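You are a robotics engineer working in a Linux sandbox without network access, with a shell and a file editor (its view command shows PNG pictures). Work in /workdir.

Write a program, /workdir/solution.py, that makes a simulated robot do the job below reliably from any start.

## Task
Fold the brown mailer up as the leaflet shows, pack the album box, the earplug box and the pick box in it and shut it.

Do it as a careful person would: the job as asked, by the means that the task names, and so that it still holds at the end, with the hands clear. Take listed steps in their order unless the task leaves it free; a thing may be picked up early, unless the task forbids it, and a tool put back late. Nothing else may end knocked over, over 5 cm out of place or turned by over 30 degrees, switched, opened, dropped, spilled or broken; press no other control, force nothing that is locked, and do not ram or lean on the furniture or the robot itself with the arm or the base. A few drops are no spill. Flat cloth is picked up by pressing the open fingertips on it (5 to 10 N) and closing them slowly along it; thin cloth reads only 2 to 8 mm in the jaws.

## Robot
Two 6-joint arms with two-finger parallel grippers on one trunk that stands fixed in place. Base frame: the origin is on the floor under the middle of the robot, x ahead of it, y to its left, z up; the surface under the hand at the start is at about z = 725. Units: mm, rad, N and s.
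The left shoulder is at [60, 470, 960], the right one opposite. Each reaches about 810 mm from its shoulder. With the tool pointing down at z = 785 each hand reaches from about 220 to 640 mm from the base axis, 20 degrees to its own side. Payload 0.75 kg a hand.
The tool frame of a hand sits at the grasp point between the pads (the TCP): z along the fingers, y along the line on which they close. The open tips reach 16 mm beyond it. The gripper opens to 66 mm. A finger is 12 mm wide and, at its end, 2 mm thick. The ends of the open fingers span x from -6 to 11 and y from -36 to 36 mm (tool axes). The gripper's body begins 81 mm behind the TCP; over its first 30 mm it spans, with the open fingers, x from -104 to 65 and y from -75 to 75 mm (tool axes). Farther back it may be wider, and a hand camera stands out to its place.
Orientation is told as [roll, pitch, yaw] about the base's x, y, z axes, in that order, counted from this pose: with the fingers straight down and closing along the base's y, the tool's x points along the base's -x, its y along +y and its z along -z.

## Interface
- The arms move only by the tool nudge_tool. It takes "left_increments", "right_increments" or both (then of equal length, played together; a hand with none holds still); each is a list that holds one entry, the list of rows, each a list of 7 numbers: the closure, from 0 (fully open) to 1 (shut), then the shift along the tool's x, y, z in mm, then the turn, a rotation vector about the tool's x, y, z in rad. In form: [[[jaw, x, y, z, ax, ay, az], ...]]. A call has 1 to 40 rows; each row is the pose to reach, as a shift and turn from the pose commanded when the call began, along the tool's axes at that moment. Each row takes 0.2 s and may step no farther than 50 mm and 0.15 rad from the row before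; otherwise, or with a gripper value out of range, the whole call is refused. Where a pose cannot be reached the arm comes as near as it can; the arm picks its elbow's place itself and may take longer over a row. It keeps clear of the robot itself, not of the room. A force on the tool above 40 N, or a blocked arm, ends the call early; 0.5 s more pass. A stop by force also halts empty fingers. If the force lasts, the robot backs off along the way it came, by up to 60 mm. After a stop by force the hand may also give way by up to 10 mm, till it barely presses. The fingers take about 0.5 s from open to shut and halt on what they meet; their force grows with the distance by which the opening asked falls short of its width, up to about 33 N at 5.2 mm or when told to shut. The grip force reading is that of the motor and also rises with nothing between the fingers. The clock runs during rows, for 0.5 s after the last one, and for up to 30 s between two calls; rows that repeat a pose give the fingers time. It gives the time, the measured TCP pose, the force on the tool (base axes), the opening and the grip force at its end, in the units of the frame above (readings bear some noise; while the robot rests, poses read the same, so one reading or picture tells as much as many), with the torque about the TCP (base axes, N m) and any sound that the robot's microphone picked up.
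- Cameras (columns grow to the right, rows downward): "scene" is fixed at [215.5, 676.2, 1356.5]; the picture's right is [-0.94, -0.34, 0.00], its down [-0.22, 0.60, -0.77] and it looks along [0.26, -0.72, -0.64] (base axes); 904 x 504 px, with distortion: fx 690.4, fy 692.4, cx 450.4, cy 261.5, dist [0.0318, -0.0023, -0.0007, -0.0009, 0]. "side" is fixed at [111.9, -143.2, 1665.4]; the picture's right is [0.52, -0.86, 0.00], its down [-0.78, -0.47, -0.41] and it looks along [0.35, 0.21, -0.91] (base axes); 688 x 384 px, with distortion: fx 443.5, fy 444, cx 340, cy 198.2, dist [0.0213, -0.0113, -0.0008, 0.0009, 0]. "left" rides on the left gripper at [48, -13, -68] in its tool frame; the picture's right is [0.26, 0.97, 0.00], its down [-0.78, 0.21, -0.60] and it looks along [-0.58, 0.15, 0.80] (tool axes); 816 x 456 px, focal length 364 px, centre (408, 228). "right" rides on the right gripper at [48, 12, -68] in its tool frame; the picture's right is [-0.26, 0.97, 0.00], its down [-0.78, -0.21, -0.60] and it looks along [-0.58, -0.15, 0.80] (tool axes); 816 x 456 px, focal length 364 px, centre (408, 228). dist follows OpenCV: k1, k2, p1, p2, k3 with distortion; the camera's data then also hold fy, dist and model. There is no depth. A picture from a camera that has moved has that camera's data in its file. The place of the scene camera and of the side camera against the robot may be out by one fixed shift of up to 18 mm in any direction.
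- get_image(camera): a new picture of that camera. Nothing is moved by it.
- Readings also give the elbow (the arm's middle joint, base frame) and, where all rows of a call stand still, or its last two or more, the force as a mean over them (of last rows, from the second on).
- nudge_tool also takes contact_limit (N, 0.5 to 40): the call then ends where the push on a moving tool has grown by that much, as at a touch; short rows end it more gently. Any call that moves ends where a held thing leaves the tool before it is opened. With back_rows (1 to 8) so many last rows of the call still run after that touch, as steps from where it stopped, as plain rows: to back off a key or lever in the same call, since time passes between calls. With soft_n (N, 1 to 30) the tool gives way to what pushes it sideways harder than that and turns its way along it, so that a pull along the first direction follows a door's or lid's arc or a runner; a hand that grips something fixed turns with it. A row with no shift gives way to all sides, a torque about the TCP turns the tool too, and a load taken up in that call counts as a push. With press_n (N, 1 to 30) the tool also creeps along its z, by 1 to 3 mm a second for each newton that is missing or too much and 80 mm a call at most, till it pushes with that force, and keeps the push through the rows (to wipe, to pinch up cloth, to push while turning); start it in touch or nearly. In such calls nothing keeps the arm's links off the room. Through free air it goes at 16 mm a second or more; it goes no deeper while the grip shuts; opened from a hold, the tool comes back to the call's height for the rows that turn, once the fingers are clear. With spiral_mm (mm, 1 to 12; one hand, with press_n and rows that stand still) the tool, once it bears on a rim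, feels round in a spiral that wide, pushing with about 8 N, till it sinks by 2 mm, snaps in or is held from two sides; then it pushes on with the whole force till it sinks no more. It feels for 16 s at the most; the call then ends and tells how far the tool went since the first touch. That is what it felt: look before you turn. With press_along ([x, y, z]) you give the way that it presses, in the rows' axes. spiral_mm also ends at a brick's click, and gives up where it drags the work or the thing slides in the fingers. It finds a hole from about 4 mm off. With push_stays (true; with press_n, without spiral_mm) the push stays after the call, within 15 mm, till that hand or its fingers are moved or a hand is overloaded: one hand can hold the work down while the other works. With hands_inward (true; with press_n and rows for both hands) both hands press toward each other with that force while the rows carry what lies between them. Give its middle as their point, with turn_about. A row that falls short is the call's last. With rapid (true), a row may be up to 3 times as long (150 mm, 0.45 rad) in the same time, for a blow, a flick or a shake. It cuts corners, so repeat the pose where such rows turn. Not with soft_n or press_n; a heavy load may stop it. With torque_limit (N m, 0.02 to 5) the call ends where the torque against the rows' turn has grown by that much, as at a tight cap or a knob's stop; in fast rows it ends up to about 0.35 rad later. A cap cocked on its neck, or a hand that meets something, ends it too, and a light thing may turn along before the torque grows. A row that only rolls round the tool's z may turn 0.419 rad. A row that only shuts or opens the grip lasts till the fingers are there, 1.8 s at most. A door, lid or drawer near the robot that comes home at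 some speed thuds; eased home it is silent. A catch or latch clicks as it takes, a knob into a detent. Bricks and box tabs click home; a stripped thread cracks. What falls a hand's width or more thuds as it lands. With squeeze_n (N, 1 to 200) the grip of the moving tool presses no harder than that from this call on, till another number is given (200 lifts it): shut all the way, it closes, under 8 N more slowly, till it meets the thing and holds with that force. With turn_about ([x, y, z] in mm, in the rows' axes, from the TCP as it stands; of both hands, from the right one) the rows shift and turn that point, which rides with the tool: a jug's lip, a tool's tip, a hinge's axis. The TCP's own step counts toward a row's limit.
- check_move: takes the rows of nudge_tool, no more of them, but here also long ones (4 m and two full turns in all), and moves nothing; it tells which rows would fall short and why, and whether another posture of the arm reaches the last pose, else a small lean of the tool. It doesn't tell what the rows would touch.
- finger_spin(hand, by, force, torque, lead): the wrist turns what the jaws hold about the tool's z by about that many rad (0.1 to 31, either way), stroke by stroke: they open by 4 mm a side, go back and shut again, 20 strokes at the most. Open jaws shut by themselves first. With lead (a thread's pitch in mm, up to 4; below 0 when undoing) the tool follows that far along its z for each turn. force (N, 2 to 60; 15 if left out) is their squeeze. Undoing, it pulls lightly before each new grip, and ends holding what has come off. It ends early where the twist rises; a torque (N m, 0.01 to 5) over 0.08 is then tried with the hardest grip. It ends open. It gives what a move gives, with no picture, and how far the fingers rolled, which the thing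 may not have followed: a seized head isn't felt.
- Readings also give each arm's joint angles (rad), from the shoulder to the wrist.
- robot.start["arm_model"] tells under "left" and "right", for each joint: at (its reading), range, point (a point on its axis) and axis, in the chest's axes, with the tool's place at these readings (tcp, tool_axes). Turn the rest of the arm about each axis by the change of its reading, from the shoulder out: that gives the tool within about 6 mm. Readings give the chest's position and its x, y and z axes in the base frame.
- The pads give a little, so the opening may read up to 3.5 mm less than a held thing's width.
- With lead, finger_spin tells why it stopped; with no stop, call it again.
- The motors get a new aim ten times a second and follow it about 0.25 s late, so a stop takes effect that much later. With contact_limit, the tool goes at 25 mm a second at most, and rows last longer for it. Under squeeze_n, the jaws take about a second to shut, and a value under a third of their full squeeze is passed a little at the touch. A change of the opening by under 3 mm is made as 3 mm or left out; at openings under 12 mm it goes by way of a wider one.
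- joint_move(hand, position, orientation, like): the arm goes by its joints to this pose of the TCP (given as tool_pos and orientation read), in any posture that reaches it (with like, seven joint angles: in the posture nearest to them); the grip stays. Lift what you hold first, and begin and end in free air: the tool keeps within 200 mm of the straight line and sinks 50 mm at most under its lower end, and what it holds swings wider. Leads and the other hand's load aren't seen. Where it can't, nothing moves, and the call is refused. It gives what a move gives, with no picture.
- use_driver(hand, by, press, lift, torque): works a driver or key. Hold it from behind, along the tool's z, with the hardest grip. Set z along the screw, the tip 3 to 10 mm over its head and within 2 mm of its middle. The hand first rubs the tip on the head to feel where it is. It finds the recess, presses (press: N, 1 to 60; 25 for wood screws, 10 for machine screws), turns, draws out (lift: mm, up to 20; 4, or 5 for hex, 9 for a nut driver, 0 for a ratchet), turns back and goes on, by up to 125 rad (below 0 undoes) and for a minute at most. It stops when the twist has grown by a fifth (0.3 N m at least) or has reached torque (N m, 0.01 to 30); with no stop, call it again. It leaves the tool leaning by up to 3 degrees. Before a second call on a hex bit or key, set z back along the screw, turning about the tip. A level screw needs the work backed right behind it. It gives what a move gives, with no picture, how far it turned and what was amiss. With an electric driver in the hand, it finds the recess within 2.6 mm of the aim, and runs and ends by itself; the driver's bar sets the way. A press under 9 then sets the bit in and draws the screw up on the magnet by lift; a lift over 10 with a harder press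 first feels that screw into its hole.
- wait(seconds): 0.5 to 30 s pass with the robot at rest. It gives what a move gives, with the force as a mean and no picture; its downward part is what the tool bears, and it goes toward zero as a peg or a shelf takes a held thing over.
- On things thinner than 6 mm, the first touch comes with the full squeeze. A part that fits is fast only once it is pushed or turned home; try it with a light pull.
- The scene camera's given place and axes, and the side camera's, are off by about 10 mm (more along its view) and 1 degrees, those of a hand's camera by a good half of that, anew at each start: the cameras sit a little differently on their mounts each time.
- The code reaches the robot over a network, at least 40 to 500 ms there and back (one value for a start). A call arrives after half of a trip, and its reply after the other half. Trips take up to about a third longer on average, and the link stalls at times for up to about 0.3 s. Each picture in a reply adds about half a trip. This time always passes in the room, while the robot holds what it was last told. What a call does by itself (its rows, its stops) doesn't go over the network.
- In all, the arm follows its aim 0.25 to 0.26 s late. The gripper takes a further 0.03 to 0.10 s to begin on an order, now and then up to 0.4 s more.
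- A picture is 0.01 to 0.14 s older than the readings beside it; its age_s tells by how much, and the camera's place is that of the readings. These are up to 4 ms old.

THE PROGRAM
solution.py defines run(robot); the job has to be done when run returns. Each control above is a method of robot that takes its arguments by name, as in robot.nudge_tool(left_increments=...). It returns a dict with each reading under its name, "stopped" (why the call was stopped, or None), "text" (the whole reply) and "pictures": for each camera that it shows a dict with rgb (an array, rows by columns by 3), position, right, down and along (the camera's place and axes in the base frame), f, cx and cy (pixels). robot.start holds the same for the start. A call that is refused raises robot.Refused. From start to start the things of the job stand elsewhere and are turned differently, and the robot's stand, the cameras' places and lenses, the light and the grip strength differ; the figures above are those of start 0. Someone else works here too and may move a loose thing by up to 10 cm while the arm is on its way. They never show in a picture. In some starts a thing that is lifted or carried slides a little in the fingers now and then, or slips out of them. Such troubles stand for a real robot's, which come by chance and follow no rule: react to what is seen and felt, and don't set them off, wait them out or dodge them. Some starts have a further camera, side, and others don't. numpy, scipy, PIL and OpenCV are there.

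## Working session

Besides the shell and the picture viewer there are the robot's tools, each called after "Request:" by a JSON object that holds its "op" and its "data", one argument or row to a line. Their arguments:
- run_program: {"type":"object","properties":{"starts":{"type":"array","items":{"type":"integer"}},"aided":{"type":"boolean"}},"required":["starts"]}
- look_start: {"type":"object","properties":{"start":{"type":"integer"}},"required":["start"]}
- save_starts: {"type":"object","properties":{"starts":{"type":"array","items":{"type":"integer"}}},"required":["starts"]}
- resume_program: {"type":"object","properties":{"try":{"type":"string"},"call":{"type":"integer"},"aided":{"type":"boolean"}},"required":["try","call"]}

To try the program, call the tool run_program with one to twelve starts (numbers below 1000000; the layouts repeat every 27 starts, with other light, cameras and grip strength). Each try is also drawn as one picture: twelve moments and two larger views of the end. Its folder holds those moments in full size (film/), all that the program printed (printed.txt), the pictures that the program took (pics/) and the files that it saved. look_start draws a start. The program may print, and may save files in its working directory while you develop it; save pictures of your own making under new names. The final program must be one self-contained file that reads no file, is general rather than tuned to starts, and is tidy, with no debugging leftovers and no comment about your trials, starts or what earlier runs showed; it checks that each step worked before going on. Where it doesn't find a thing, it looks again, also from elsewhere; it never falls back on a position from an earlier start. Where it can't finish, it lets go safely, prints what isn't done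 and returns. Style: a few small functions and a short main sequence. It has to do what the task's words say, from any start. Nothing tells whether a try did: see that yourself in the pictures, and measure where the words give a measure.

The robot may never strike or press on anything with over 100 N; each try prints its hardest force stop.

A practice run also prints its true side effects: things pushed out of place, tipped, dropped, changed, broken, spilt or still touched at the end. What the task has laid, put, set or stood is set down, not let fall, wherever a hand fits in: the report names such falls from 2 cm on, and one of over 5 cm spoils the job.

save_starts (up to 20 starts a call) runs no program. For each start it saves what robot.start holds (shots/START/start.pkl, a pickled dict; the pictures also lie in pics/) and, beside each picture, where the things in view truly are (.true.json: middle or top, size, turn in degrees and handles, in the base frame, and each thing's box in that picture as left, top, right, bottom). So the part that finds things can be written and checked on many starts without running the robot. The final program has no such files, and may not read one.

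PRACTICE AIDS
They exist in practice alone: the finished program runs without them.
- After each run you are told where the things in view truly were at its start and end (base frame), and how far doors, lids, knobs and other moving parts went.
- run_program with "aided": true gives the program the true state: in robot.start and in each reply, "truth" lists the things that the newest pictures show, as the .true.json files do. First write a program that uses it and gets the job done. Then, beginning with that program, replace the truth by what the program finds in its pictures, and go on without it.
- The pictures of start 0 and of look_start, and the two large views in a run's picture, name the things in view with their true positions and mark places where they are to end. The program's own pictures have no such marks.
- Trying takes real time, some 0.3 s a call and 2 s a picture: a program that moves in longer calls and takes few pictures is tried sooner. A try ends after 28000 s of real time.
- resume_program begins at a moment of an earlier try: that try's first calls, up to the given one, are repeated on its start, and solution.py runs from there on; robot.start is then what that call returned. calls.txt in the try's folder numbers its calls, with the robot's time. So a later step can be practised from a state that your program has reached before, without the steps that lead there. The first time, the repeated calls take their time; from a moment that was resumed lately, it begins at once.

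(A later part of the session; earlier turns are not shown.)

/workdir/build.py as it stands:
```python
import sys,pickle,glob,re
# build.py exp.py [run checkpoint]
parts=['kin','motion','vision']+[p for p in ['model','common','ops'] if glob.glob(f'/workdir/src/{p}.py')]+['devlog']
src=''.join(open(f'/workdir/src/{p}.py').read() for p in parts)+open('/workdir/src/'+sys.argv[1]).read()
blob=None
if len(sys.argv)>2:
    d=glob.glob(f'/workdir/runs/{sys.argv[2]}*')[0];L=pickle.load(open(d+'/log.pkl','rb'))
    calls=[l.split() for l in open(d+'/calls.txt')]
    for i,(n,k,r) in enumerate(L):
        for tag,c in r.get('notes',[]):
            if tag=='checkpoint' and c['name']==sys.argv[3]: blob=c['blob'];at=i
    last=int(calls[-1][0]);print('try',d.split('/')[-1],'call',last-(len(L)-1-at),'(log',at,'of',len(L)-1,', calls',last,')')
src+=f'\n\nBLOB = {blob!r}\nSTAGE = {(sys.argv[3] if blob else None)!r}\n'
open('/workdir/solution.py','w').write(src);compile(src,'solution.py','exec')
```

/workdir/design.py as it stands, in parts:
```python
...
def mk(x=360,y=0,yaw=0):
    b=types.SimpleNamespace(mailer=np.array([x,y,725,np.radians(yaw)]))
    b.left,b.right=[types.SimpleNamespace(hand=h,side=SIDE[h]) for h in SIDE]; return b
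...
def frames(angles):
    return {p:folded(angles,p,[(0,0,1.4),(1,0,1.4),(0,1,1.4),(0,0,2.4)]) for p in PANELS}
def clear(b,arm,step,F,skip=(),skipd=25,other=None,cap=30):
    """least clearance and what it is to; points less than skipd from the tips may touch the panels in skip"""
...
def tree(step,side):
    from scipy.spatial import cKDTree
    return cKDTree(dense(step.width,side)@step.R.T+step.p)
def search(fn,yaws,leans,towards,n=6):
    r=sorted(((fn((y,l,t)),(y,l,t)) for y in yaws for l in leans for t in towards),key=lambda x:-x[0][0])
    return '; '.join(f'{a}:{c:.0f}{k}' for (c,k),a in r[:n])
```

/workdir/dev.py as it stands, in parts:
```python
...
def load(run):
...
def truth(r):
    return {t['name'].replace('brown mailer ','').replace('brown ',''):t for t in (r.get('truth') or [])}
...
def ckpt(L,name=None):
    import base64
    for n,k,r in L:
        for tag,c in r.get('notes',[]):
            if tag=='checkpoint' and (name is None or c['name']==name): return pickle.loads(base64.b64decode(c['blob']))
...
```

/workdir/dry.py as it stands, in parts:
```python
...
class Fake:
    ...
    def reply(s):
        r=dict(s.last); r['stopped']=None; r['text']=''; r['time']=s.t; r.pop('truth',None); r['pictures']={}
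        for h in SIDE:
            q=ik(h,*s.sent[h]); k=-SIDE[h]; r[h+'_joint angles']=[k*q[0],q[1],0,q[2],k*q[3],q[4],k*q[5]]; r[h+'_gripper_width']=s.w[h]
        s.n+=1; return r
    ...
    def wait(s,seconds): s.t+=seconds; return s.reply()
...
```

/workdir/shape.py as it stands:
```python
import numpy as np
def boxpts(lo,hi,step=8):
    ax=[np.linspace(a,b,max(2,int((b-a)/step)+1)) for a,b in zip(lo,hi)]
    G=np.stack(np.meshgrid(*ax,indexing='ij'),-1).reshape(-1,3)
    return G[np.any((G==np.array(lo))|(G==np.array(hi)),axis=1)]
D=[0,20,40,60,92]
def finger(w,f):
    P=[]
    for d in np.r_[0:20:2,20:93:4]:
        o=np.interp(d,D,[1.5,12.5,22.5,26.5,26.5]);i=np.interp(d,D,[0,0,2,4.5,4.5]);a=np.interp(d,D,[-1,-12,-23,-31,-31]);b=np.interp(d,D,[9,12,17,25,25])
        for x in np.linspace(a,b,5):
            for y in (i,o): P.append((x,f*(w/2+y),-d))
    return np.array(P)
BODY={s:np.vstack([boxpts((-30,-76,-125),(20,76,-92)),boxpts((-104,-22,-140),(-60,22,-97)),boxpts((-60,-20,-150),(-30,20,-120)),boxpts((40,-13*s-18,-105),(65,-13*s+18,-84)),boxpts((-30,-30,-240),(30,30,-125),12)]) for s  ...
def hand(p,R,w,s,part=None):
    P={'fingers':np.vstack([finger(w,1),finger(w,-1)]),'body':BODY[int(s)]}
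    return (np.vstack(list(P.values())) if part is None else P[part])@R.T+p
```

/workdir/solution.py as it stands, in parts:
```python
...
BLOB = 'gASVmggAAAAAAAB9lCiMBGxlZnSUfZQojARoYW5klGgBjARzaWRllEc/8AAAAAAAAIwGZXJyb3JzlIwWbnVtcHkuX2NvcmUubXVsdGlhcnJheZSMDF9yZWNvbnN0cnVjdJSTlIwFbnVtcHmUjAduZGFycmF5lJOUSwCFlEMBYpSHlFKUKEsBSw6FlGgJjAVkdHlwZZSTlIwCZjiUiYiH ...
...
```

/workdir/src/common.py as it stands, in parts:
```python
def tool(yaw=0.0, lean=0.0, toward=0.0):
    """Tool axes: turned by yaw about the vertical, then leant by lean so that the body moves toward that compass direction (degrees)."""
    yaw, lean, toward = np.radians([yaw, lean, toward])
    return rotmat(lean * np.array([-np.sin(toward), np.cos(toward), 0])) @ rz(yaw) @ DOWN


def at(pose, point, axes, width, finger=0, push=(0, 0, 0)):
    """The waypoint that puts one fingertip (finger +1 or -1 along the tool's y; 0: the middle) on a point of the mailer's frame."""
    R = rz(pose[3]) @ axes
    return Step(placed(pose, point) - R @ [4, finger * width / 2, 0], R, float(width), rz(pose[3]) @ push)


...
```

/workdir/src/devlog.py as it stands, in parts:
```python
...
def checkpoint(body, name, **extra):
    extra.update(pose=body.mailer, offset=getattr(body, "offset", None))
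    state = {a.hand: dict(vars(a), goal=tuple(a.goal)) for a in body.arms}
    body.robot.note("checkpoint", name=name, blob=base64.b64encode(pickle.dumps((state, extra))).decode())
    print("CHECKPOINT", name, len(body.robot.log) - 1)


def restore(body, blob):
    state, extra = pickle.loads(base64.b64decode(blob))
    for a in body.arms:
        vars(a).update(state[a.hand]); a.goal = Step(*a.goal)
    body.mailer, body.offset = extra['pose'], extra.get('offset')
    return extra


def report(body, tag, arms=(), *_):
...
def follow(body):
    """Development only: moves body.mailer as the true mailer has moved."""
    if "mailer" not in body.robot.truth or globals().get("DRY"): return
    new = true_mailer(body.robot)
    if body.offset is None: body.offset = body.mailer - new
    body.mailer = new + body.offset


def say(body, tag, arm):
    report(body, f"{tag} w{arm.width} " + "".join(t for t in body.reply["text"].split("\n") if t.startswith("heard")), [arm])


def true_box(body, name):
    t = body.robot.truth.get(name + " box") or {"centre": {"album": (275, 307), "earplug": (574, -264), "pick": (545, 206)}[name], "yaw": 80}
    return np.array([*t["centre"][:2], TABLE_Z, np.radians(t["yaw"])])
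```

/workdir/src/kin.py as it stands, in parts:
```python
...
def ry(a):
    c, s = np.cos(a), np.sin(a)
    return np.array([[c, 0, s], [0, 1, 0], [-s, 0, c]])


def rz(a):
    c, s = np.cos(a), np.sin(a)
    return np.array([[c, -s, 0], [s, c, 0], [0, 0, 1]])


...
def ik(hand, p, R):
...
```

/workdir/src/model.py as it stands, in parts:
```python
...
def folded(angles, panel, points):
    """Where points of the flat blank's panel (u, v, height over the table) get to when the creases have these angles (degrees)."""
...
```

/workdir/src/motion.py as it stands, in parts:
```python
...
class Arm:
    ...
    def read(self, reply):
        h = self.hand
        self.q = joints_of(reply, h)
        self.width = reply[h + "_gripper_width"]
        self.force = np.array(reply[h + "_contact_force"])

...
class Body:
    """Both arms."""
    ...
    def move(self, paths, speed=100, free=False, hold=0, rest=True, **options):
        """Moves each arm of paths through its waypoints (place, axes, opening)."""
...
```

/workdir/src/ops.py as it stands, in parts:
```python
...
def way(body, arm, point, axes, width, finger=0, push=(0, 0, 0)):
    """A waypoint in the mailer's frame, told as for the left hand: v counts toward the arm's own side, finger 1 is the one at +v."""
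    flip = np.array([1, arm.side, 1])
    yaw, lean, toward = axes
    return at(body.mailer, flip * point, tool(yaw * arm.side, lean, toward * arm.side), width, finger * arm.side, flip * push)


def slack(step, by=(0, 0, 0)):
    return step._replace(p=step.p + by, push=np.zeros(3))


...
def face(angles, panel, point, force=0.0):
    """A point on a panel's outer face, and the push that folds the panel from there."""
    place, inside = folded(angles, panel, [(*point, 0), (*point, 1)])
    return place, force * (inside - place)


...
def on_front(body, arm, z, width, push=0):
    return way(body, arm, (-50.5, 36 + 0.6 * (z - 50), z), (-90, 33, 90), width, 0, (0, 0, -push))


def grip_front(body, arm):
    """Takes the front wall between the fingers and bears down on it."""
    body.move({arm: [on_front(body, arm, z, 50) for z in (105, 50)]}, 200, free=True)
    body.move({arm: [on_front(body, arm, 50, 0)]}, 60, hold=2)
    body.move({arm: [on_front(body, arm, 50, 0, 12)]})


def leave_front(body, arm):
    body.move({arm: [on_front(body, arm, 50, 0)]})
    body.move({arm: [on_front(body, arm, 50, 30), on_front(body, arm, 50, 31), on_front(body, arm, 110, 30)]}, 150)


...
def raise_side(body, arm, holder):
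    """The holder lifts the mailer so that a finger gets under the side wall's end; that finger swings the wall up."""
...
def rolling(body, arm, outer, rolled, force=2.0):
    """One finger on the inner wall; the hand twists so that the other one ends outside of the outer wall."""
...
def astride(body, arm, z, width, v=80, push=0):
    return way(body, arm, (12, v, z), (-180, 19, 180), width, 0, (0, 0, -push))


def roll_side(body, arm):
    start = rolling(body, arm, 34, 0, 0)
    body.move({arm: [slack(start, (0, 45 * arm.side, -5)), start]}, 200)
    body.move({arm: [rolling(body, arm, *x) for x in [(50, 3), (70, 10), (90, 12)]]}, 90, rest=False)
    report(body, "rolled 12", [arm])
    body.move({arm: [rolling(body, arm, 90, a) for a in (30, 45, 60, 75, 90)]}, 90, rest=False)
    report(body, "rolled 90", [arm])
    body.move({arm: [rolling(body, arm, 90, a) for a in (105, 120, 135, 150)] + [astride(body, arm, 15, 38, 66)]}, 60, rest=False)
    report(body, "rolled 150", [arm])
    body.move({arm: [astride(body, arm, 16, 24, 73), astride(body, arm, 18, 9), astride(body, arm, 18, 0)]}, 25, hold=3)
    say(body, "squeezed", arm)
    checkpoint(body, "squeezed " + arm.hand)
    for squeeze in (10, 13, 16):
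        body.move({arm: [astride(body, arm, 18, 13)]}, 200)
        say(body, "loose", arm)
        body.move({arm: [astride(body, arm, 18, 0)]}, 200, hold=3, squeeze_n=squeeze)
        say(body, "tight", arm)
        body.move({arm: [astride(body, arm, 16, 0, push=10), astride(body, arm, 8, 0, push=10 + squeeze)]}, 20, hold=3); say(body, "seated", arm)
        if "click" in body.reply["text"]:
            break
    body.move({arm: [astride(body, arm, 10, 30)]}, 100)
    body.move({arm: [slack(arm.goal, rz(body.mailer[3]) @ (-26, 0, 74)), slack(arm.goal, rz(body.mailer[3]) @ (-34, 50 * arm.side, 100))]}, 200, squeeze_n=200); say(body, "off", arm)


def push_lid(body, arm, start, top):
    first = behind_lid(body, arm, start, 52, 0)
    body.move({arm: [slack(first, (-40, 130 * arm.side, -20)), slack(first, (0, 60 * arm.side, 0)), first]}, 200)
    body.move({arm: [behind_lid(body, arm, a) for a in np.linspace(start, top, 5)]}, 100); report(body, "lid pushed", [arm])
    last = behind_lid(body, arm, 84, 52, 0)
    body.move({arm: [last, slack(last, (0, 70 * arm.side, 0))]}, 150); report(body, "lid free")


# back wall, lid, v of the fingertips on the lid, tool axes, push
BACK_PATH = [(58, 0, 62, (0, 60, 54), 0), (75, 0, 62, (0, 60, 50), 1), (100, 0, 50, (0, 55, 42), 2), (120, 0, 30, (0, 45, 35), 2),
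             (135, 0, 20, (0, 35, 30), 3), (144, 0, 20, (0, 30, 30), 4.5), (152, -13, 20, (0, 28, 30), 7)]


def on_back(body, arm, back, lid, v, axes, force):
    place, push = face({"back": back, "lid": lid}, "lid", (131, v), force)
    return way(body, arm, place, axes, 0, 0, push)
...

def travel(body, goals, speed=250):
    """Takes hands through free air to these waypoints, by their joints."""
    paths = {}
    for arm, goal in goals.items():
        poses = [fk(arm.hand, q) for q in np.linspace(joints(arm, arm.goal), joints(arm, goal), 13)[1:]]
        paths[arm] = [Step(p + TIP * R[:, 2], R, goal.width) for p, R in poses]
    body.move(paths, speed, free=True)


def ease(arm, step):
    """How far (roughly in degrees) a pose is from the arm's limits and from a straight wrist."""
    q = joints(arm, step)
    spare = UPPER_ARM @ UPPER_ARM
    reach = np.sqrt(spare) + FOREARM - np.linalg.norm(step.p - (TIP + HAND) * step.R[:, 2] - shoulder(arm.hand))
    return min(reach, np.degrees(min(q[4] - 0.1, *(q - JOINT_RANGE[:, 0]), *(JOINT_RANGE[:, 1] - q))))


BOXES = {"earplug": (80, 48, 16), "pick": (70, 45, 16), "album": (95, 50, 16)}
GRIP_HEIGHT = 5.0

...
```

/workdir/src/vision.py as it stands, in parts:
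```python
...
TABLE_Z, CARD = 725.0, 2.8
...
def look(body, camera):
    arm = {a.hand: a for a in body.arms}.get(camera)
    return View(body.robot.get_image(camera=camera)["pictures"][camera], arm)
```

```bash
cd /workdir && cat > d1.py <<'EOF'
from design import *
b=mk(370); L,R=b.left,b.right
for lid in (5,-8,-20,-35):
  A={'front':90,'back':89,'lid':lid}
  for s in (1,-1): A.update({('front ear',s):89,('back ear',s):89,('outer',s):90,('top',s):85,('inner',s):95})
  F=frames(A); print('LID',lid)
  for lvl,w in ((0,48),(1,45)):
    for yaw in (0,180):
      r=[]
      for lean in (0,5,10,15,20,25,30):
        for u in (-4,0,3,7):
          Rr=tool(yaw,lean,180)
          c=min(clear(b,L,at(b.mailer,(u,0,2.8+16*lvl+5+d),Rr,w+10*(d==0)),F,('base',)) for d in (0,30,70))
          r.append((round(c[0]),c[1],lean,u))
      print(' along u',lvl,yaw,sorted(r,reverse=True)[:4])
  for lvl,w in ((1,48),(2,50)):
    r=[]
    for tilt in (0,5,10,15,19,23):
      for u in (-5,0,5,10,15):
        Rr=ry(np.radians(-tilt))@tool(-90,0,90); z=2.8+16*lvl+5+25*np.sin(np.radians(tilt))
        c,k=clear(b,L,at(b.mailer,(u,0,z),Rr,w+6),F); r.append((round(c),k,tilt,u))
    print(' along v',lvl,sorted(r,reverse=True)[:4])
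EOF
python3 d1.py
```

```text
LID 5
 along u 0 0 [(-7, 'tuck', 30, 3), (-7, 'front', 30, 0), (-8, 'front', 30, -4), (-9, 'tuck', 30, 7)]
 along u 0 180 [(-5, 'front', 15, 3), (-6, 'tuck', 10, -4), (-6, 'front', 20, 7), (-6, 'front', 15, 0)]
 along u 1 0 [(-9, 'tuck', 30, 7), (-9, 'tuck', 30, 3), (-9, 'tuck', 30, 0), (-9, 'tuck', 30, -4)]
 along u 1 180 [(-1, 'front', 20, 7), (-1, 'front', 15, 0), (-2, 'front', 20, 3), (-3, 'front', 25, 7)]
 along v 1 [(-6, 'front', 23, 15), (-7, 'lid', 19, 10), (-7, 'front', 23, 10), (-8, 'front', 19, 5)]
 along v 2 [(-3, 'front', 23, 10), (-4, 'front', 23, 5), (-4, 'front', 19, 5), (-5, 'front', 19, 0)]
LID -8
 along u 0 0 [(-5, 'front', 30, 7), (-5, 'front', 25, 0), (-7, 'lid', 25, 3), (-7, 'front', 30, 3)]
 along u 0 180 [(4, 'front', 10, 3), (3, 'front', 5, -4), (-1, 'front', 15, 7), (-2, 'front', 10, 0)]
 along u 1 0 [(2, 'front', 25, 0), (0, 'front', 30, 7), (-2, 'front', 30, 3), (-2, 'front', 30, 0)]
 along u 1 180 [(7, 'front', 10, 3), (6, 'lid', 5, -4), (5, 'front', 15, 7), (5, 'front', 10, 0)]
 along v 1 [(-5, 'front', 19, 15), (-6, 'front', 23, 15), (-6, 'front', 19, 10), (-7, 'front', 23, 10)]
 along v 2 [(-1, 'front', 19, 15), (-2, 'front', 23, 15), (-2, 'front', 19, 10), (-3, 'lid', 15, 10)]
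LID -20
 along u 0 0 [(0, 'front', 25, 7), (0, 'front', 20, 0), (-3, 'front', 25, 3), (-3, 'front', 20, -4)]
 along u 0 180 [(7, 'lid', 10, 7), (4, 'lid', 5, 0), (4, 'front', 10, 3), (3, 'front', 5, -4)]
 along u 1 0 [(8, 'front', 25, 7), (7, 'lid', 20, 3), (7, 'front', 20, 0), (5, 'front', 25, 3)]
 along u 1 180 [(11, 'front', 10, 7), (10, 'lid', 5, 0), (7, 'lid', 5, 3), (7, 'front', 10, 3)]
 along v 1 [(-5, 'front', 19, 15), (-6, 'front', 23, 15), (-6, 'front', 19, 10), (-6, 'front', 15, 10)]
 along v 2 [(-1, 'front', 19, 15), (-1, 'front', 15, 10), (-1, 'front', 10, 5), (-2, 'lid', 10, 10)]
LID -35
 along u 0 0 [(8, 'front', 15, 0), (6, 'lid', 15, 3), (6, 'front', 20, 7), (5, 'front', 20, 3)]
 along u 0 180 [(8, 'lid', 5, 3), (8, 'front', 10, 7), (7, 'front', 5, 0), (5, 'lid', 5, 7)]
 along u 1 0 [(15, 'front', 15, 3), (14, 'front', 20, 7), (12, 'lid', 15, 7), (12, 'front', 15, 0)]
 along u 1 180 [(14, 'lid', 5, 7), (13, 'front', 5, 3), (12, 'front', 0, -4), (11, 'lid', 0, 0)]
 along v 1 [(-4, 'front', 10, 10), (-4, 'front', 5, 5), (-5, 'front', 19, 15), (-5, 'front', 0, 0)]
 along v 2 [(2, 'front', 5, 5), (-1, 'lid', 0, 0), (-1, 'front', 19, 15), (-1, 'front', 15, 10)]
```

```bash
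cd /workdir && cat > d1.py <<'EOF'
from design import *
b=mk(370); L,R=b.left,b.right
A={'front':90,'back':89,('front ear',1):86,('back ear',1):78,('outer',1):40}
s=-1; A.update({('front ear',s):89,('back ear',s):89,('outer',s):90,('top',s):85,('inner',s):95})
T=tree(astride(b,R,8,8),-1)
Fs={l:frames({**A,'lid':l}) for l in (8,-15,-40,-65)}
for h,v in ((70,50),(80,55)):
  def fn(ax):
    return min(clear(b,L,way(b,L,folded({'back':89,'lid':l},'lid',[(120+h,v,CARD)])[0],ax,0),F,('lid',),25,T) for l,F in Fs.items())
  print(h,v,search(fn,(-180,-135,-90,-45,0),(35,45,55),(110,125,140,155)))
# tuck pinch
for s in (1,): A.update({('front ear',s):89,('back ear',s):89,('outer',s):90,('top',s):85,('inner',s):95})
T=tree(on_front(b,R,50,0),-1)
for roll0 in (90,-90):
 for up in (0,15):
  o=[]
  for t in (0,30,60,90,125):
    ang={**A,'lid':-20,'tuck':t}; F=frames(ang); O=F['tuck']; axes=(O[1:]-O[0]).T   # columns: along, v, inside
    z=-np.cos(np.radians(up))*axes[:,1]-np.sin(np.radians(up))*axes[:,0]; y=axes[:,2]*np.sign(roll0); Rr=np.c_[np.cross(y,z),y,z]
    p=folded(ang,'tuck',[(214.4+30,50,1.4)])[0]; st=at(b.mailer,p,Rr,3)
    c,k=clear(b,L,st,F,('tuck',),60,T); q=np.degrees(ik('left',st.p-16*st.R[:,2],st.R)); o.append(f'{t}:{c:.0f}{k} q{q[3]:.0f},{q[4]:.0f},{q[5]:.0f}')
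  print(roll0,up,*o)
EOF
python3 d1.py
```

```text
70 50 (-90, 55, 155):5tuck; (-180, 45, 155):4Lwing; (-180, 55, 155):3Lfrontear; (-180, 55, 140):3Lwing; (-180, 45, 140):-0Lwing; (-90, 55, 140):-1tuck
80 55 (-180, 55, 155):3tuck; (-90, 55, 155):-0tuck; (-180, 55, 140):-1tuck; (-180, 45, 155):-1tuck; (-135, 55, 125):-1tuck; (-135, 55, 140):-1tuck
90 0 0:10lid q-111,72,-60 30:11lid q-112,73,-28 60:8Lwing q-113,73,5 90:-3Lwing q-114,74,37 125:-5Lwing q-115,74,74
90 15 0:19lid q-92,65,-75 30:18lid q-101,57,-38 60:18lid q-117,56,5 90:10Lwing q-131,62,46 125:-4Lwing q-137,75,86
-90 0 0:-0Lwing q-110,72,119 30:-0Lwing q-112,72,152 60:-2j5 q-113,73,-175 90:5Lwing q-115,74,-142 125:-5Lwing q-116,75,-105
-90 15 0:23Lwing q-91,65,103 30:21Lwing q-101,57,141 60:-3j5 q-117,55,-176 90:10Lwing q-132,62,-133 125:3Lwing q-138,75,-93
```

```bash
cd /workdir && python3 - <<'EOF'
s=open('src/ops.py').read()
a=s.index("def roll_side"); b=s.index("def push_lid")
s=s[:a]+'''def roll_side(body, arm):
    start = rolling(body, arm, 34, 0, 0)
    body.move({arm: [slack(start, (0, 45 * arm.side, -5)), start]}, 200)
    body.move({arm: [rolling(body, arm, *x) for x in [(50, 3), (70, 10), (90, 12)]]}, 90, rest=False)
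    report(body, "rolled 12", [arm])
    body.move({arm: [rolling(body, arm, 90, a) for a in (30, 45, 60, 75, 90)]}, 90, rest=False)
    body.move({arm: [rolling(body, arm, 90, a) for a in (105, 120, 135, 150)] + [astride(body, arm, 15, 38, 66)]}, 60, rest=False)
    body.move({arm: [astride(body, arm, 16, 24, 73), astride(body, arm, 18, 9), astride(body, arm, 18, 0)]}, 25, hold=3)
    say(body, "squeezed", arm)


def seat(body, arm):
    for squeeze in (11, 14, 17):
        body.move({arm: [astride(body, arm, 18, 13)]}, 200)
        body.move({arm: [astride(body, arm, 18, 0)]}, 200, hold=3, squeeze_n=squeeze)
        body.move({arm: [astride(body, arm, 16, 0, push=10), astride(body, arm, 8, 0, push=10 + squeeze)]}, 20, hold=3); say(body, "seated", arm)
        if "click" in body.reply["text"] or globals().get("DRY"):
            break
    body.move({arm: [astride(body, arm, 7, 0, push=10)]}, 200, squeeze_n=200)


def leave_side(body, arm):
    body.move({arm: [astride(body, arm, 8, 0), astride(body, arm, 10, 30)]}, 100)
    body.move({arm: [slack(arm.goal, rz(body.mailer[3]) @ (-26, 0, 74)), slack(arm.goal, rz(body.mailer[3]) @ (-34, 50 * arm.side, 100))]}, 200); say(body, "off", arm)


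def inside_lid(body, arm, angle, force=0.0):
    place, push = face({"back": 89, "lid": angle}, "lid", (190, 50), -force)
    return way(body, arm, place, (-90, np.interp(angle, (-65, 8), (40, 55)), 150), 0, 0, push)


def open_lid(body, arm, top=-62):
    first = inside_lid(body, arm, 22)
    body.move({arm: [slack(first, (-40, 60 * arm.side, 0)), first]}, 200)
    body.move({arm: [inside_lid(body, arm, a, 1) for a in np.linspace(5, top, 6)]}, 80, hold=8, rest=False); report(body, "opened", [arm])
    body.move({arm: [inside_lid(body, arm, a) for a in np.linspace(top, 0, 4)] + [slack(first, (-30, 110 * arm.side, 0))]}, 150); report(body, "free")


'''+s[s.index("# back wall, lid, v of"):]
a=s.index("GRIP_HEIGHT = 5.0")
s=s[:a]+'''GRIP_HEIGHT = 6.0


def grasp_for(arm, pose, holds):
    """The first of these holds (yaw, lean) that is easy to reach, with the open fingers astride of a box."""
    options = [(at(pose + [0, 0, 0, turn], (0, 0, GRIP_HEIGHT), tool(*hold, 180), 66), hold) for hold in holds for turn in (0, np.pi)]
    return max(options, key=lambda o: min(ease(arm, o[0]), ease(arm, slack(o[0], (0, 0, 100))), 15))


def take(body, arm, name, pose):
    grasp, hold = grasp_for(arm, pose, [(0, 0), (0, 20)] if name == "album" else [(180, 10), (180, 17), (180, 25), (0, 25)])
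    travel(body, {arm: slack(grasp, (0, 0, 110))})
    body.move({arm: [slack(grasp, (0, 0, 25)), grasp]}, 150, free=True)
    body.move({arm: [grasp._replace(width=0.0)]}, 200, hold=3, squeeze_n=15); say(body, f"took {hold}", arm)
    body.move({arm: [slack(arm.goal, (0, 0, 110))]}, 150)
    return hold


def put_in(body, arm, name, hold, level):
    """Sets the held box down in the tray, on so many others."""
    height = CARD + 16 * level + GRIP_HEIGHT + 2
    if name == "album":
        R, spot = ry(np.radians(-9)) @ tool(-90 * arm.side, hold[1], 90 * arm.side), np.array([6, 0, height + 6])
    else:
        lean = 22 if hold[0] == 0 else min(hold[1], 12)
        R, spot = tool(hold[0], lean, 180), np.array([4, 0, height + 40 * np.sin(np.radians(hold[1] - lean))])
    path = [at(body.mailer, (spot[0] - back, 0, z), R, 0) for back, z in ((6, 110), (0, 80), (0, spot[2] + 8), (0, spot[2]))]
    aside = slack(path[0], (-20, 150 * arm.side, 10))
    travel(body, {arm: aside})
    body.move({arm: path[:2]}, 150, free=True)
    body.move({arm: path[2:]}, 60); report(body, "down", [arm])
    width = BOXES[name][1] + 7.0
    body.move({arm: [path[-1]._replace(width=width)]}, 400, hold=2)
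    body.move({arm: [step._replace(width=width) for step in path[::-1] + [aside]]}, 120); report(body, "out", [arm])


def on_tuck(body, arm, lid, tuck, width, out=0):
    """The fingers astride of the tuck flap's end."""
    place, along, inside = folded({"back": 89, "lid": lid, "tuck": tuck}, "tuck", [(250, 50, 1.4), (251, 50, 1.4), (250, 50, 2.4)])
    flip = np.array([1, arm.side, 1])
    y, z = flip * (inside - place) * arm.side, -flip * (0.34 * (along - place) + (0, 0.94, 0))
    return at(body.mailer, flip * place - out * z, np.c_[np.cross(y, z), y, z / np.linalg.norm(z)], width)


def fold_tuck(body, arm, lid=-20):
    travel(body, {arm: on_tuck(body, arm, lid, 0, 66, 70)})
    body.move({arm: [on_tuck(body, arm, lid, 0, 66)]}, 100, free=True)
    body.move({arm: [on_tuck(body, arm, lid, 0, 0)]}, 80, hold=2, squeeze_n=200); say(body, "pinched", arm)
    body.move({arm: [on_tuck(body, arm, lid, a, 0) for a in np.linspace(0, 115, 9)]}, 200, hold=8); report(body, "tuck", [arm])
    body.move({arm: [on_tuck(body, arm, lid + 20 * t, 115 - 55 * t, 0) for t in np.linspace(0, 1, 5)]}, 200); report(body, "eased", [arm])
    body.move({arm: [on_tuck(body, arm, lid + 20, 60, 40), on_tuck(body, arm, lid + 20, 60, 40, 90)]}, 120); report(body, "free")


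def on_wing(body, arm, lid, angle, spot, force, axes):
    place, push = face({"back": 89, "lid": lid, ("wing", 1): angle}, ("wing", 1), (120 + spot[0], 72 + spot[1]), force)
    return way(body, arm, place, axes, 0, 0, push)


def fold_wing(body, arm, lid=-5):
    def step(angle, force=0.0):
        return on_wing(body, arm, lid + 3 * force, angle, (38, 38), force, (0, 60, np.interp(angle, (0, 70, 120), (55, 85, 110))))
    first = step(-45)
    travel(body, {arm: slack(first, (-60, 110 * arm.side, 30))})
    body.move({arm: [slack(first, (0, 70 * arm.side, 10)), first]}, 200, free=True)
    body.move({arm: [step(a, 1.5) for a in np.linspace(-20, 105, 8)]}, 70, hold=6, rest=False); report(body, "wing", [arm])
    body.move({arm: [step(70), slack(step(45), (0, 70 * arm.side, 10))]}, 150); report(body, "free")


def wings_in(body, start=0):
    def both(rows):
        return {arm: [on_wing(body, arm, lid, angle, (60, r), force, (0, 58, 90)) for lid, angle, r, force in rows] for arm in body.arms}
    first = both([(start, 25, 32, 0)])
    travel(body, {arm: slack(path[0], (0, 50 * arm.side, 0)) for arm, path in first.items()})
    body.move(first, 150, free=True)
    body.move(both([(start, a, 28, 2) for a in (60, 80, 105)]), 40, hold=2, rest=False); report(body, "pressed", body.arms)
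    body.move(both([(a, 105, 28, 2) for a in np.linspace(start, 30, 4)]), 40, rest=False); report(body, "lid 30", body.arms)
    body.move(both([(a, 105, 26, 2) for a in (38, 46, 54)]), 40, hold=4, rest=False); report(body, "lid 54", body.arms)
    body.move({arm: [slack(arm.goal, (0, 60 * arm.side, 10))] for arm in body.arms}, 100); report(body, "free")


def on_lid(body, arm, angle, h=55, force=0.0, over=0.0):
    place, push = face({"back": 89, "lid": angle}, "lid", (120 + h, 35), 1)
    return way(body, arm, place - over * push, (0, 35, 60), 0, 0, force * push)


def before_tuck(body, arm, lid, tuck, force=0.0, over=0.0):
    place, push = face({"back": 89, "lid": lid, "tuck": tuck}, "tuck", (256, 10), 1)
    return way(body, arm, place - over * push, (0, 45, 125), 0, 0, force * push)


def shut(body):
    L, R = body.arms
    first = {L: before_tuck(body, L, 42, 55, over=25), R: on_lid(body, R, 44, over=20)}
    body.move({arm: [slack(step, (0, 90 * arm.side, 20)), step] for arm, step in first.items()}, 150, free=True)
    body.move({R: [on_lid(body, R, 47, force=1)]}, 40); report(body, "on lid", [R])
    body.move({L: [before_tuck(body, L, 47, a, 2) for a in (55, 70, 85)]}, 40, rest=False); report(body, "tuck 85", [L])
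    body.move({L: [before_tuck(body, L, 47, a, 2) for a in (100, 122)]}, 40, hold=3, rest=False); report(body, "tuck 122", [L])
    body.move({L: [before_tuck(body, L, a, 120, 1.5) for a in (52, 57)], R: [on_lid(body, R, a, force=1.5) for a in (52, 59)]}, 30, hold=3, rest=False); report(body, "entered", [L, R])
    body.move({L: [slack(L.goal, (-25, 10, 12)), slack(L.goal, (-25, 120, 50))]}, 100); report(body, "left", [R])
    body.move({R: [on_lid(body, R, a, force=2.5) for a in (66, 74, 82, 91)]}, 40, hold=3); say(body, "down", R)
    body.move({R: [on_lid(body, R, 92, force=6)]}, 40, hold=8); say(body, "pressed", R)
    body.move({R: [on_lid(body, R, 90, over=10), slack(on_lid(body, R, 90, over=70), (0, -120, 0))]}, 100); report(body, "shut")
'''
open('src/ops.py','w').write(s)
EOF
cat > src/exp18.py <<'EOF'


def swap(body, old, new):
    leave_front(body, old)
    body.move({old: [slack(old.goal, (0, 170 * old.side, 20))], new: [slack(on_front(body, new, 105, 50), (0, 170 * new.side, 20))]}, 200); follow(body)
    grip_front(body, new); follow(body); report(body, "swapped")


def to_front(body, arm):
    travel(body, {arm: slack(on_front(body, arm, 105, 50), (0, 130 * arm.side, 20))}); follow(body)
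    grip_front(body, arm); follow(body); report(body, "holding")


def off_front(body, arm):
    leave_front(body, arm)
    body.move({arm: [slack(arm.goal, (0, 150 * arm.side, 20))]}, 200); follow(body)


def main(robot):
    body = Body(robot); L, R = body.arms
    restore(body, BLOB); follow(body)
    seat(body, R)
    leave_front(body, L)
    body.move({L: [slack(L.goal, (-20, 60, 25))]}, 200); follow(body)
    open_lid(body, L)
    body.move({L: [slack(L.goal, (0, 60, 0))]}, 200)
    leave_side(body, R)
    to_front(body, R)
    travel(body, {L: way(body, L, (-15, 250, 90), (0, 53, 90), 56, 1)})
    raise_side(body, L, R)
    roll_side(body, L)
    seat(body, L)
    off_front(body, R)
    leave_side(body, L); follow(body)
    body.move({L: [slack(L.goal, (0, 120, 20))]}, 200)
    checkpoint(body, "tray")
    for level, (name, arm) in enumerate((("earplug", R), ("pick", L), ("album", L))):
        travel(body, {arm: at(true_box(body, name), (0, 0, 150), arm.goal.R, 66)._replace(R=arm.goal.R)}) if 0 else 0
        hold = take(body, arm, name, true_box(body, name) + [*body.offset[:2], 0, 0]); follow(body)
        put_in(body, arm, name, hold, level); follow(body)
        print(name, {k: v for k, v in robot.truth.get(name + " box", {}).items() if k in ("centre", "yaw", "tilt")})
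    look(body, "scene")
    checkpoint(body, "packed")
EOF
python3 build.py exp18.py 036 "squeezed right" && V=1 python3 dry.py
```

```text
try 036_start21 call 205 (log 14 of 46 , calls 237 )
3 seated w0.0 ; 9 opened; 10 free; 13 off w30.0003 ; 17 holding; 24 side; 26 rolled 12; 29 squeezed w0.0 ; 32 seated w0.0 ; 38 off w30.0003 ; 42 took (180, 10) w0.0 ; 46 down; 48 out; earplug {}
51 took (180, 10) w0.0 ; 55 down; 57 out; pick {}
60 took (0, 0) w0.0 ; 64 down; 66 out; album {}

time 223 calls 66
!! left wrist straight 8:6
!! right STEP 14:10 40:21 44:31
!! left STEP 18:19 49:29 53:29 58:29 62:18
!! hands 54:5 55:21 57:5 63:2 64:2 65:3 66:2
!! left platform 59:18 60:19 61:20
```

```bash
cd /workdir && python3 - <<'EOF'
s=open('src/ops.py').read()
s=s.replace("def travel(body, goals, speed=250)","def travel(body, goals, speed=225)").replace("(-90, np.interp(angle, (-65, 8), (40, 55)), 150)","(-90, 55, 158)").replace("aside = slack(path[0], (-20, 150 * arm.side, 10))","aside = slack(path[0], (-20, 230 * arm.side, 10))")
open('src/ops.py','w').write(s)
s=open('src/devlog.py').read()
s=s.replace('''"pick": (545, 206)}[name], "yaw": 80}''','''"pick": (545, 206)}[name], "yaw": {"album": 87, "earplug": 62, "pick": 86}[name]}''')
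open('src/devlog.py','w').write(s)
s=open('src/exp18.py').read()
s=s.replace("        travel(body, {arm: at(true_box(body, name), (0, 0, 150), arm.goal.R, 66)._replace(R=arm.goal.R)}) if 0 else 0\n","").replace(" + [*body.offset[:2], 0, 0]","")
open('src/exp18.py','w').write(s)
EOF
python3 build.py exp18.py 036 "squeezed right" && python3 dry.py | tail -5; python3 - <<'EOF'
import sys; sys.path.insert(0,'/workdir')
from dev import *
print(ckpt(load('036'),'squeezed right')[1])
EOF
```

```text
try 036_start21 call 205 (log 14 of 46 , calls 237 )
pick {}
album {}

time 235 calls 70
!! left platform 63:19 64:19
{'pose': array([375.6 ,  -2.57, 725.11,  -0.01]), 'offset': array([ 0.6 , -4.57,  0.11, -0.01])}
```

```bash
cd /workdir && sed -i 's/true_box(body, name)); follow/true_box(body, name) + [*body.offset[:2], 0, 0]); follow/' src/exp18.py && python3 build.py exp18.py 036 "squeezed right"
```

```text
try 036_start21 call 205 (log 14 of 46 , calls 237 )
```

Request:
{"op": "resume_program", "data": {
  "try": "036_start21",
  "call": 205,
  "aided": true
}}

```text
start 21: the program ran to its end; ended at 867 s after 71 calls; force stops 0; side effects: none; picture: runs/037_start21/film.png
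truly, at the start (base frame, mm): brown mailer middle [347.0, 9.0, 726.0], turned -91.0 degrees; album box middle [275.0, 307.0, 733.0], turned 87.0 degrees; brown mailer inside top [351.0, 9.0, 728.0], turned -91.0 degrees; earplug box middle [574.0, -264.0, 733.0], turned 62.0 degrees; pick box middle [545.0, 206.0, 733.0], turned 86.0 degrees; brown mailer right outer wall middle [345.0, -110.0, 726.0], turned to -0.0 degrees (shut 90.0, open 0.0); brown mailer right wall top middle [344.0, -149.0, 726.0], turned to -0.0 degrees (shut 90.0, open 0.0); brown mailer right front ear middle [262.0, -90.0, 726.0], turned to -0.0 degrees (shut 90.0, open 0.0); brown mailer right back ear middle [428.0, -94.0, 726.0], turned to 0.0 degrees (shut 90.0, open 0.0); brown mailer right inner wall middle [343.0, -187.0, 726.0], turned to -0.0 degrees (shut 90.0, open 0.0); brown mailer front wall middle [263.0, 11.0, 726.0], turned to 0.0 degrees (shut 90.0, open 0.0); brown mailer back wall middle [432.0, 7.0, 726.0], turned to -0.0 degrees (shut 90.0, open 0.0); brown mailer right lid wing middle [511.0, -93.0, 726.0], turned to 0.0 degrees (shut 90.0, open 0.0); brown mailer left inner wall middle [352.0, 205.0, 726.0], turned to -0.0 degrees (shut 90.0, open 0.0); brown mailer lid middle [515.0, 5.0, 726.0], turned to -0.0 degrees (shut 90.0, open 0.0); brown mailer left wall top middle [351.0, 167.0, 726.0], turned to -0.0 degrees (shut 90.0, open 0.0)
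truly, at the end (base frame, mm): brown mailer middle [377.0, -2.0, 726.0], turned -91.0 degrees; album box middle [387.0, -9.0, 768.0], turned -91.0 degrees; brown mailer inside top [381.0, -2.0, 728.0], turned -91.0 degrees; earplug box middle [379.0, -4.0, 736.0], turned -1.0 degrees; pick box middle [381.0, -5.0, 752.0], turned 179.0 degrees; brown mailer left wall top middle [378.0, 79.0, 798.0], turned to 83.0 degrees (shut 90.0, open 0.0); brown mailer left lid wing middle [450.0, 95.0, 838.0], turned to -0.3 degrees (shut 90.0, open 0.0); brown mailer right lid wing middle [447.0, -100.0, 838.0], turned to -0.7 degrees (shut 90.0, open 0.0); brown mailer right wall top middle [376.0, -82.0, 798.0], turned to 81.1 degrees (shut 90.0, open 0.0); brown mailer left outer wall middle [378.0, 82.0, 762.0], turned to 89.6 degrees (shut 90.0, open 0.0); brown mailer left front ear middle [350.0, 79.0, 761.0], turned to 89.4 degrees (shut 90.0, open 0.0); brown mailer left inner wall middle [378.0, 75.0, 764.0], turned to 96.3 degrees (shut 90.0, open 0.0); brown mailer right outer wall middle [376.0, -85.0, 762.0], turned to 89.7 degrees (shut 90.0, open 0.0); brown mailer left back ear middle [406.0, 78.0, 761.0], turned to 89.4 degrees (shut 90.0, open 0.0); brown mailer right front ear middle [348.0, -81.0, 761.0], turned to 89.4 degrees (shut 90.0, open 0.0); brown mailer right inner wall middle [376.0, -78.0, 764.0], turned to 98.2 degrees (shut 90.0, open 0.0)
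truly, parts that move: brown mailer right outer wall turns from 90 (shut) to 0 (open) degrees: -0 at the start, -0 to 90.3 on the way, 89.7 at the end; brown mailer right wall top turns from 90 (shut) to 0 (open) degrees: -0 at the start, -0 to 91.6 on the way, 81.1 at the end; brown mailer right front ear turns from 90 (shut) to 0 (open) degrees: -0 at the start, -0 to 89.8 on the way, 89.4 at the end; brown mailer right back ear turns from 90 (shut) to 0 (open) degrees: 0 at the start, 0 to 89.9 on the way, 89.4 at the end; brown mailer right inner wall turns from 90 (shut) to 0 (open) degrees: -0 at the start, -0.1 to 109.9 on the way, 98.2 at the end; brown mailer front wall turns from 90 (shut) to 0 (open) degrees: 0 at the start, 0 to 92 on the way, 89.8 at the end; brown mailer back wall turns from 90 (shut) to 0 (open) degrees: -0 at the start, -0 to 89.2 on the way, 89.2 at the end; brown mailer right lid wing turns from 90 (shut) to 0 (open) degrees: 0 at the start, -0.8 to 0 on the way, -0.7 at the end
3 seated w9.0 heard: click: r(11,-81,4) e(-1,-1,-4) | M377,-1,0 back=88 front=90 Lbe=78 Lfe=86 Rin=98 Rtop=82
9 opened: l(110,46,105) e(-3,-4,2) | M377,1,0 back=83 front=90 Lbe=78 lid=-54 Rin=98 Rtop=82
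10 free: | M377,1,0 back=87 front=90 Lfe=86 lid=-28 Rin=98 Rtop=82
13 off w29.6 : r(-21,-130,109) e(1,0,-1) | M377,2,0 front=90 Ltop=3 lid=-28 Rin=98 Rtop=81
17 holding: | M375,1,0 back=88 front=90 Lfe=86 lid=-27 Rin=98 Rtop=81
24 side: | M376,2,0 back=88 front=91 Lfe=86 Ltop=4 lid=-27 Rin=98 Rtop=81
26 rolled 12: l(-31,82,112) e(-3,-2,-1) | M376,2,0 front=91 Lin=8 Lout=90 Ltop=12 Rin=98 Rtop=81
29 squeezed w8.6 : l(16,83,18) e(4,3,-0) | M376,2,-1 t1 front=91 Lin=110 Ltop=70 Rin=98 Rtop=81
32 seated w8.8 heard: click: l(13,84,4) e(1,4,-4) | M376,3,-1 front=90 Lin=97 Ltop=84 Rin=98 Rtop=81
38 off w29.6 : l(-22,128,111) e(0,-2,1) | M376,-3,-1 back=89 front=90 Lin=96 Ltop=83 lid=-27 Rtop=81
CHECKPOINT tray 39
42 took (180, 10) w46.5 : r(205,-255,6) e(-0,0,0) | M376,-3,-1 front=90 Lin=96 Ltop=83 lid=-27
47 down: r(3,-0,15) e(-1,-0,4) | M376,-2,-1 back=89 front=90 Lin=96 Rin=98 Rtop=81
49 out: r(-16,-230,119) e(-1,1,-1) | M377,-2,-1 Lin=96 Ltop=83 Rin=98 Rtop=81
earplug {'centre': [379.0, -4.0, 736.0], 'yaw': -1.0, 'tilt': 0}
53 took (180, 10) w43.9 : l(163,213,7) e(1,0,1) | M377,-2,-1 Lin=96 Ltop=83 Rin=98 Rtop=81
58 down: l(4,3,25) e(-0,3,-2) | M377,-2,-1 back=89 front=90 Lin=96 Ltop=83 Rin=98
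60 out: l(-28,228,121) e(1,-2,1) | M377,-2,-1 Lin=96 Ltop=83 Rin=98 Rtop=81
pick {'centre': [381.0, -5.0, 752.0], 'yaw': 179.0, 'tilt': 0}
64 took (0, 0) w48.6 : l(-109,306,7) e(1,-1,1) | M377,-2,-1 Lin=96 Ltop=83 lid=-27 Rin=98 Rtop=81
68 down: l(6,-0,49) e(0,-0,0) | M377,-2,-1 back=89 front=90 Lin=96 Ltop=83 lid=-27 Rin=98 Rtop=81
70 out: l(-25,227,122) e(1,-2,2) | M377,-2,-1 Lin=96 Ltop=83 Rin=98 Rtop=81
album {'centre': [387.0, -9.0, 768.0], 'yaw': -91.0, 'tilt': 0}
CHECKPOINT packed 71
```

```bash
cd /workdir && python3 - <<'EOF'
s=open('src/exp18.py').read()
s=s[:s.index("    seat(body, R)")]+'''    to_front(body, R)
    fold_tuck(body, L, -27); follow(body)
    checkpoint(body, "tuck")
    fold_wing(body, L, -8)
    off_front(body, R)
    to_front(body, L)
    fold_wing(body, R, -8)
    off_front(body, L)
    look(body, "scene")
    checkpoint(body, "wings")
    wings_in(body, -5); follow(body)
    look(body, "scene")
    checkpoint(body, "in")
    shut(body)
    robot.wait(seconds=5); report(body, "end")
    look(body, "scene")
'''
open('src/exp19.py','w').write(s)
EOF
python3 build.py exp19.py 037 packed && V=1 python3 dry.py; cat > d1.py <<'EOF'
from design import *
b=mk(375); L,R=b.left,b.right
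A={'front':90,'back':89}
for s in (1,-1): A.update({('front ear',s):89,('back ear',s):89,('outer',s):90,('top',s):85,('inner',s):95})
T=tree(on_front(b,R,50,0),-1)
def W(a): return {('wing',1):a,('wing',-1):a}
f=lambda c:f'{c[0]:.0f}{c[1]}'
print('tuck',[f(clear(b,L,on_tuck(b,L,l,t,w,o),frames({**A,'lid':l,'tuck':t}),('tuck',),60*(w<10),T)) for l,t,w,o in ((-27,0,66,70),(-27,0,66,30),(-27,0,66,0),(-27,0,3,0),(-27,60,3,0),(-27,115,3,0),(-7,60,40,0),(-7,60,40,40))])
print('holder',[f(clear(b,R,on_front(b,R,z,w),frames({**A,'lid':l,'tuck':60,**W(58)}),('front',),60)) for l in (-8,5) for z,w in ((50,3),(105,50),(50,50))])
print('wing',[f(clear(b,L,on_wing(b,L,-5,a,(38,38),0,(0,60,np.interp(a,(0,70,120),(55,85,110)))),frames({**A,'lid':-5,'tuck':58,('wing',1):max(a,0)}),(('wing',1),),20*(a>=0),T)) for a in (-45,0,30,60,105)])
print('in',[f(clear(b,L,on_wing(b,L,l,a,(60,28),0,(0,58,90)),frames({**A,'lid':l,'tuck':58,**W(max(a,55))}),(('wing',1),),20*(a>30))) for l,a in ((-5,25),(-5,60),(-5,105),(30,105),(54,105))])
print('tuck in',[f(clear(b,L,before_tuck(b,L,l,t),frames({**A,'lid':l,'tuck':t,**W(88)}),('tuck',),20,tree(on_lid(b,R,l),-1))) for l,t in ((47,55),(47,85),(47,122),(57,120))])
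print('lid',[f(clear(b,R,on_lid(b,R,l),frames({**A,'lid':l,'tuck':t,**W(88)}),('lid',),20)) for l,t in ((40,55),(47,85),(70,100),(90,90))])
EOF
python3 d1.py
```

```text
try 037_start21 call 276 (log 71 of 71 , calls 276 )
4 holding; 7 pinched w0.0 ; 8 tuck; 9 eased; 10 free; 13 wing; 14 free; 21 holding; 24 wing; 25 free; 31 pressed; 32 lid 30; 33 lid 54; 34 free; 36 on lid; 37 tuck 85; 38 tuck 122; 39 entered; 40 left; 41 down w0.0 ; 42 pressed w0.0 ; 43 shut; 44 end; 
time 150 calls 44
!! left wrist straight 35:6 37:4 38:3 39:3 40:6
!! left j5 38:-1
!! left j3 40:-1
tuck ['90j1', '83j1', '38Lwing', '27lid', '26lid', '8Lwing', '19tuck', '28tuck']
holder ['-7Rwing', '8Rwing', '-7Rwing', '-7Rwing', '-2Rwing', '-7Rwing']
wing ['22Lwing', '3Lwing', '6Lwing', '8Lwing', '12Lwing']
in ['11Lwing', '11Lwing', '9Lwing', '4lid', '3lid']
tuck in ['0straight', '-1straight', '-8tuck', '-8tuck']
lid ['7lid', '9lid', '13lid', '8lid']
```

```bash
cd /workdir && cat > d1.py <<'EOF'
from design import *
b=mk(372); L,R=b.left,b.right
A={'front':90,'back':89}
for s in (1,-1): A.update({('front ear',s):89,('back ear',s):89,('outer',s):90,('top',s):85,('inner',s):95})
def W(a): return {('wing',1):a,('wing',-1):a}
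f=lambda c:f'{c[0]:.0f}{c[1]}'
S=[(l,t,frames({**A,'lid':l,'tuck':t,**W(88)}),tree(on_lid(b,R,l),-1)) for l,t in ((47,55),(47,85),(47,122),(57,120))]
for v in (10,30):
  def fn(ax):
    return min(clear(b,L,way(b,L,face({'back':89,'lid':l,'tuck':t},'tuck',(256,v))[0],ax,0),F,('tuck',),20,T) for l,t,F,T in S)
  print(v,search(fn,(-180,-135,-90,-45,0,45,90),(35,45,55,65,72),(120,135,150,165,180,195),8))
Fs=[frames({**A,'lid':l,'tuck':60,**W(58)}) for l in (-8,8)]
for yaw in (0,-180):
  for lean in (25,35,45):
    print(yaw,lean,[f(min(clear(b,L,way(b,L,(u,80,z),(yaw,lean,180),w),F,(('outer',1),('inner',1),('top',1),('front ear',1)),60) for F in Fs for z,w in ((60,9),(60,36),(100,36)))) for u in (-25,-15,-5)])
EOF
python3 d1.py
```

```text
10 (0, 55, 180):11tuck; (-90, 45, 180):9tuck; (90, 45, 180):9tuck; (0, 55, 165):8tuck; (0, 55, 195):8tuck; (-45, 55, 165):8tuck; (45, 55, 195):8tuck; (-45, 55, 180):7tuck
30 (0, 55, 180):11tuck; (-90, 45, 180):9tuck; (90, 45, 180):9tuck; (0, 55, 165):8tuck; (0, 55, 195):8tuck; (-45, 55, 165):8tuck; (45, 55, 195):8tuck; (-45, 55, 180):7tuck
0 25 ['-3tuck', '-3tuck', '-6tuck']
0 35 ['-1tuck', '-3tuck', '-3tuck']
0 45 ['-1front', '2tuck', '-2Lwing']
-180 25 ['-1front', '4Lwing', '-2Lwing']
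-180 35 ['-3platform', '-1front', '-2Lwing']
-180 45 ['-5platform', '-3platform', '-1front']
```

```bash
cd /workdir && python3 - <<'EOF'
s=open('src/ops.py').read()
s=s.replace("(0, 45, 125), 0, 0, force * push)","(0, 54, 180), 0, 0, force * push)")
s=s.replace('''def on_tuck(''','''def on_side(body, arm, z, width, push=0):
    return way(body, arm, (-17 - 0.4 * (z - 58), 80, z), (-180, 25, 180), width, 0, (0, 0, -push))


def grip_side(body, arm):
    travel(body, {arm: slack(on_side(body, arm, 100, 36), (0, 110 * arm.side, 10))})
    body.move({arm: [on_side(body, arm, z, 36) for z in (100, 58)]}, 150, free=True)
    body.move({arm: [on_side(body, arm, 58, 0)]}, 200, hold=3, squeeze_n=8)
    body.move({arm: [on_side(body, arm, 58, 0, 4)]}); say(body, "holding", arm)


def release_side(body, arm):
    body.move({arm: [on_side(body, arm, 58, 0), on_side(body, arm, 58, 30), on_side(body, arm, 58, 31), on_side(body, arm, 100, 30)]}, 150)
    body.move({arm: [slack(arm.goal, (-10, 130 * arm.side, 10))]}, 200, squeeze_n=200)


def on_tuck(''')
open('src/ops.py','w').write(s)
s=open('src/exp19.py').read()
s=s[s.index("def main"):].replace("to_front","grip_side").replace("off_front(body, R)","release_side(body, R); follow(body)").replace("off_front(body, L)","release_side(body, L); follow(body)")
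open('src/exp19.py','w').write("\n\n"+s)
EOF
python3 build.py exp19.py 037 packed && V=1 python3 dry.py
```

```text
try 037_start21 call 276 (log 71 of 71 , calls 276 )
4 holding w0.0 ; 7 pinched w0.0 ; 8 tuck; 9 eased; 10 free; 13 wing; 14 free; 20 holding w0.0 ; 23 wing; 24 free; 29 pressed; 30 lid 30; 31 lid 54; 32 free; 34 on lid; 35 tuck 85; 36 tuck 122; 37 entered; 38 left; 39 down w0.0 ; 40 pressed w0.0 ; 41 shut; 42 end; 
time 153 calls 42
!! left wrist straight 33:4
```

```bash
cd /workdir && python3 - <<'EOF'
s=open('src/ops.py').read()
s=s.replace('''    body.move({arm: [slack(step, (0, 90 * arm.side, 20)), step] for arm, step in first.items()}, 150, free=True)
''','''    travel(body, {L: slack(first[L], (-25, 85, 15)), R: slack(first[R], (0, -90, 20))})
    travel(body, {L: first[L], R: first[R]}, 120)
''')
s=s.replace("[slack(L.goal, (-25, 10, 12)), slack(L.goal, (-25, 120, 50))]","[slack(L.goal, (-25, 0, 15)), slack(L.goal, (-35, 30, 70))]")
open('src/ops.py','w').write(s)
EOF
python3 build.py exp19.py 037 packed && python3 dry.py
```

```text
try 037_start21 call 276 (log 71 of 71 , calls 276 )

time 155 calls 43
```

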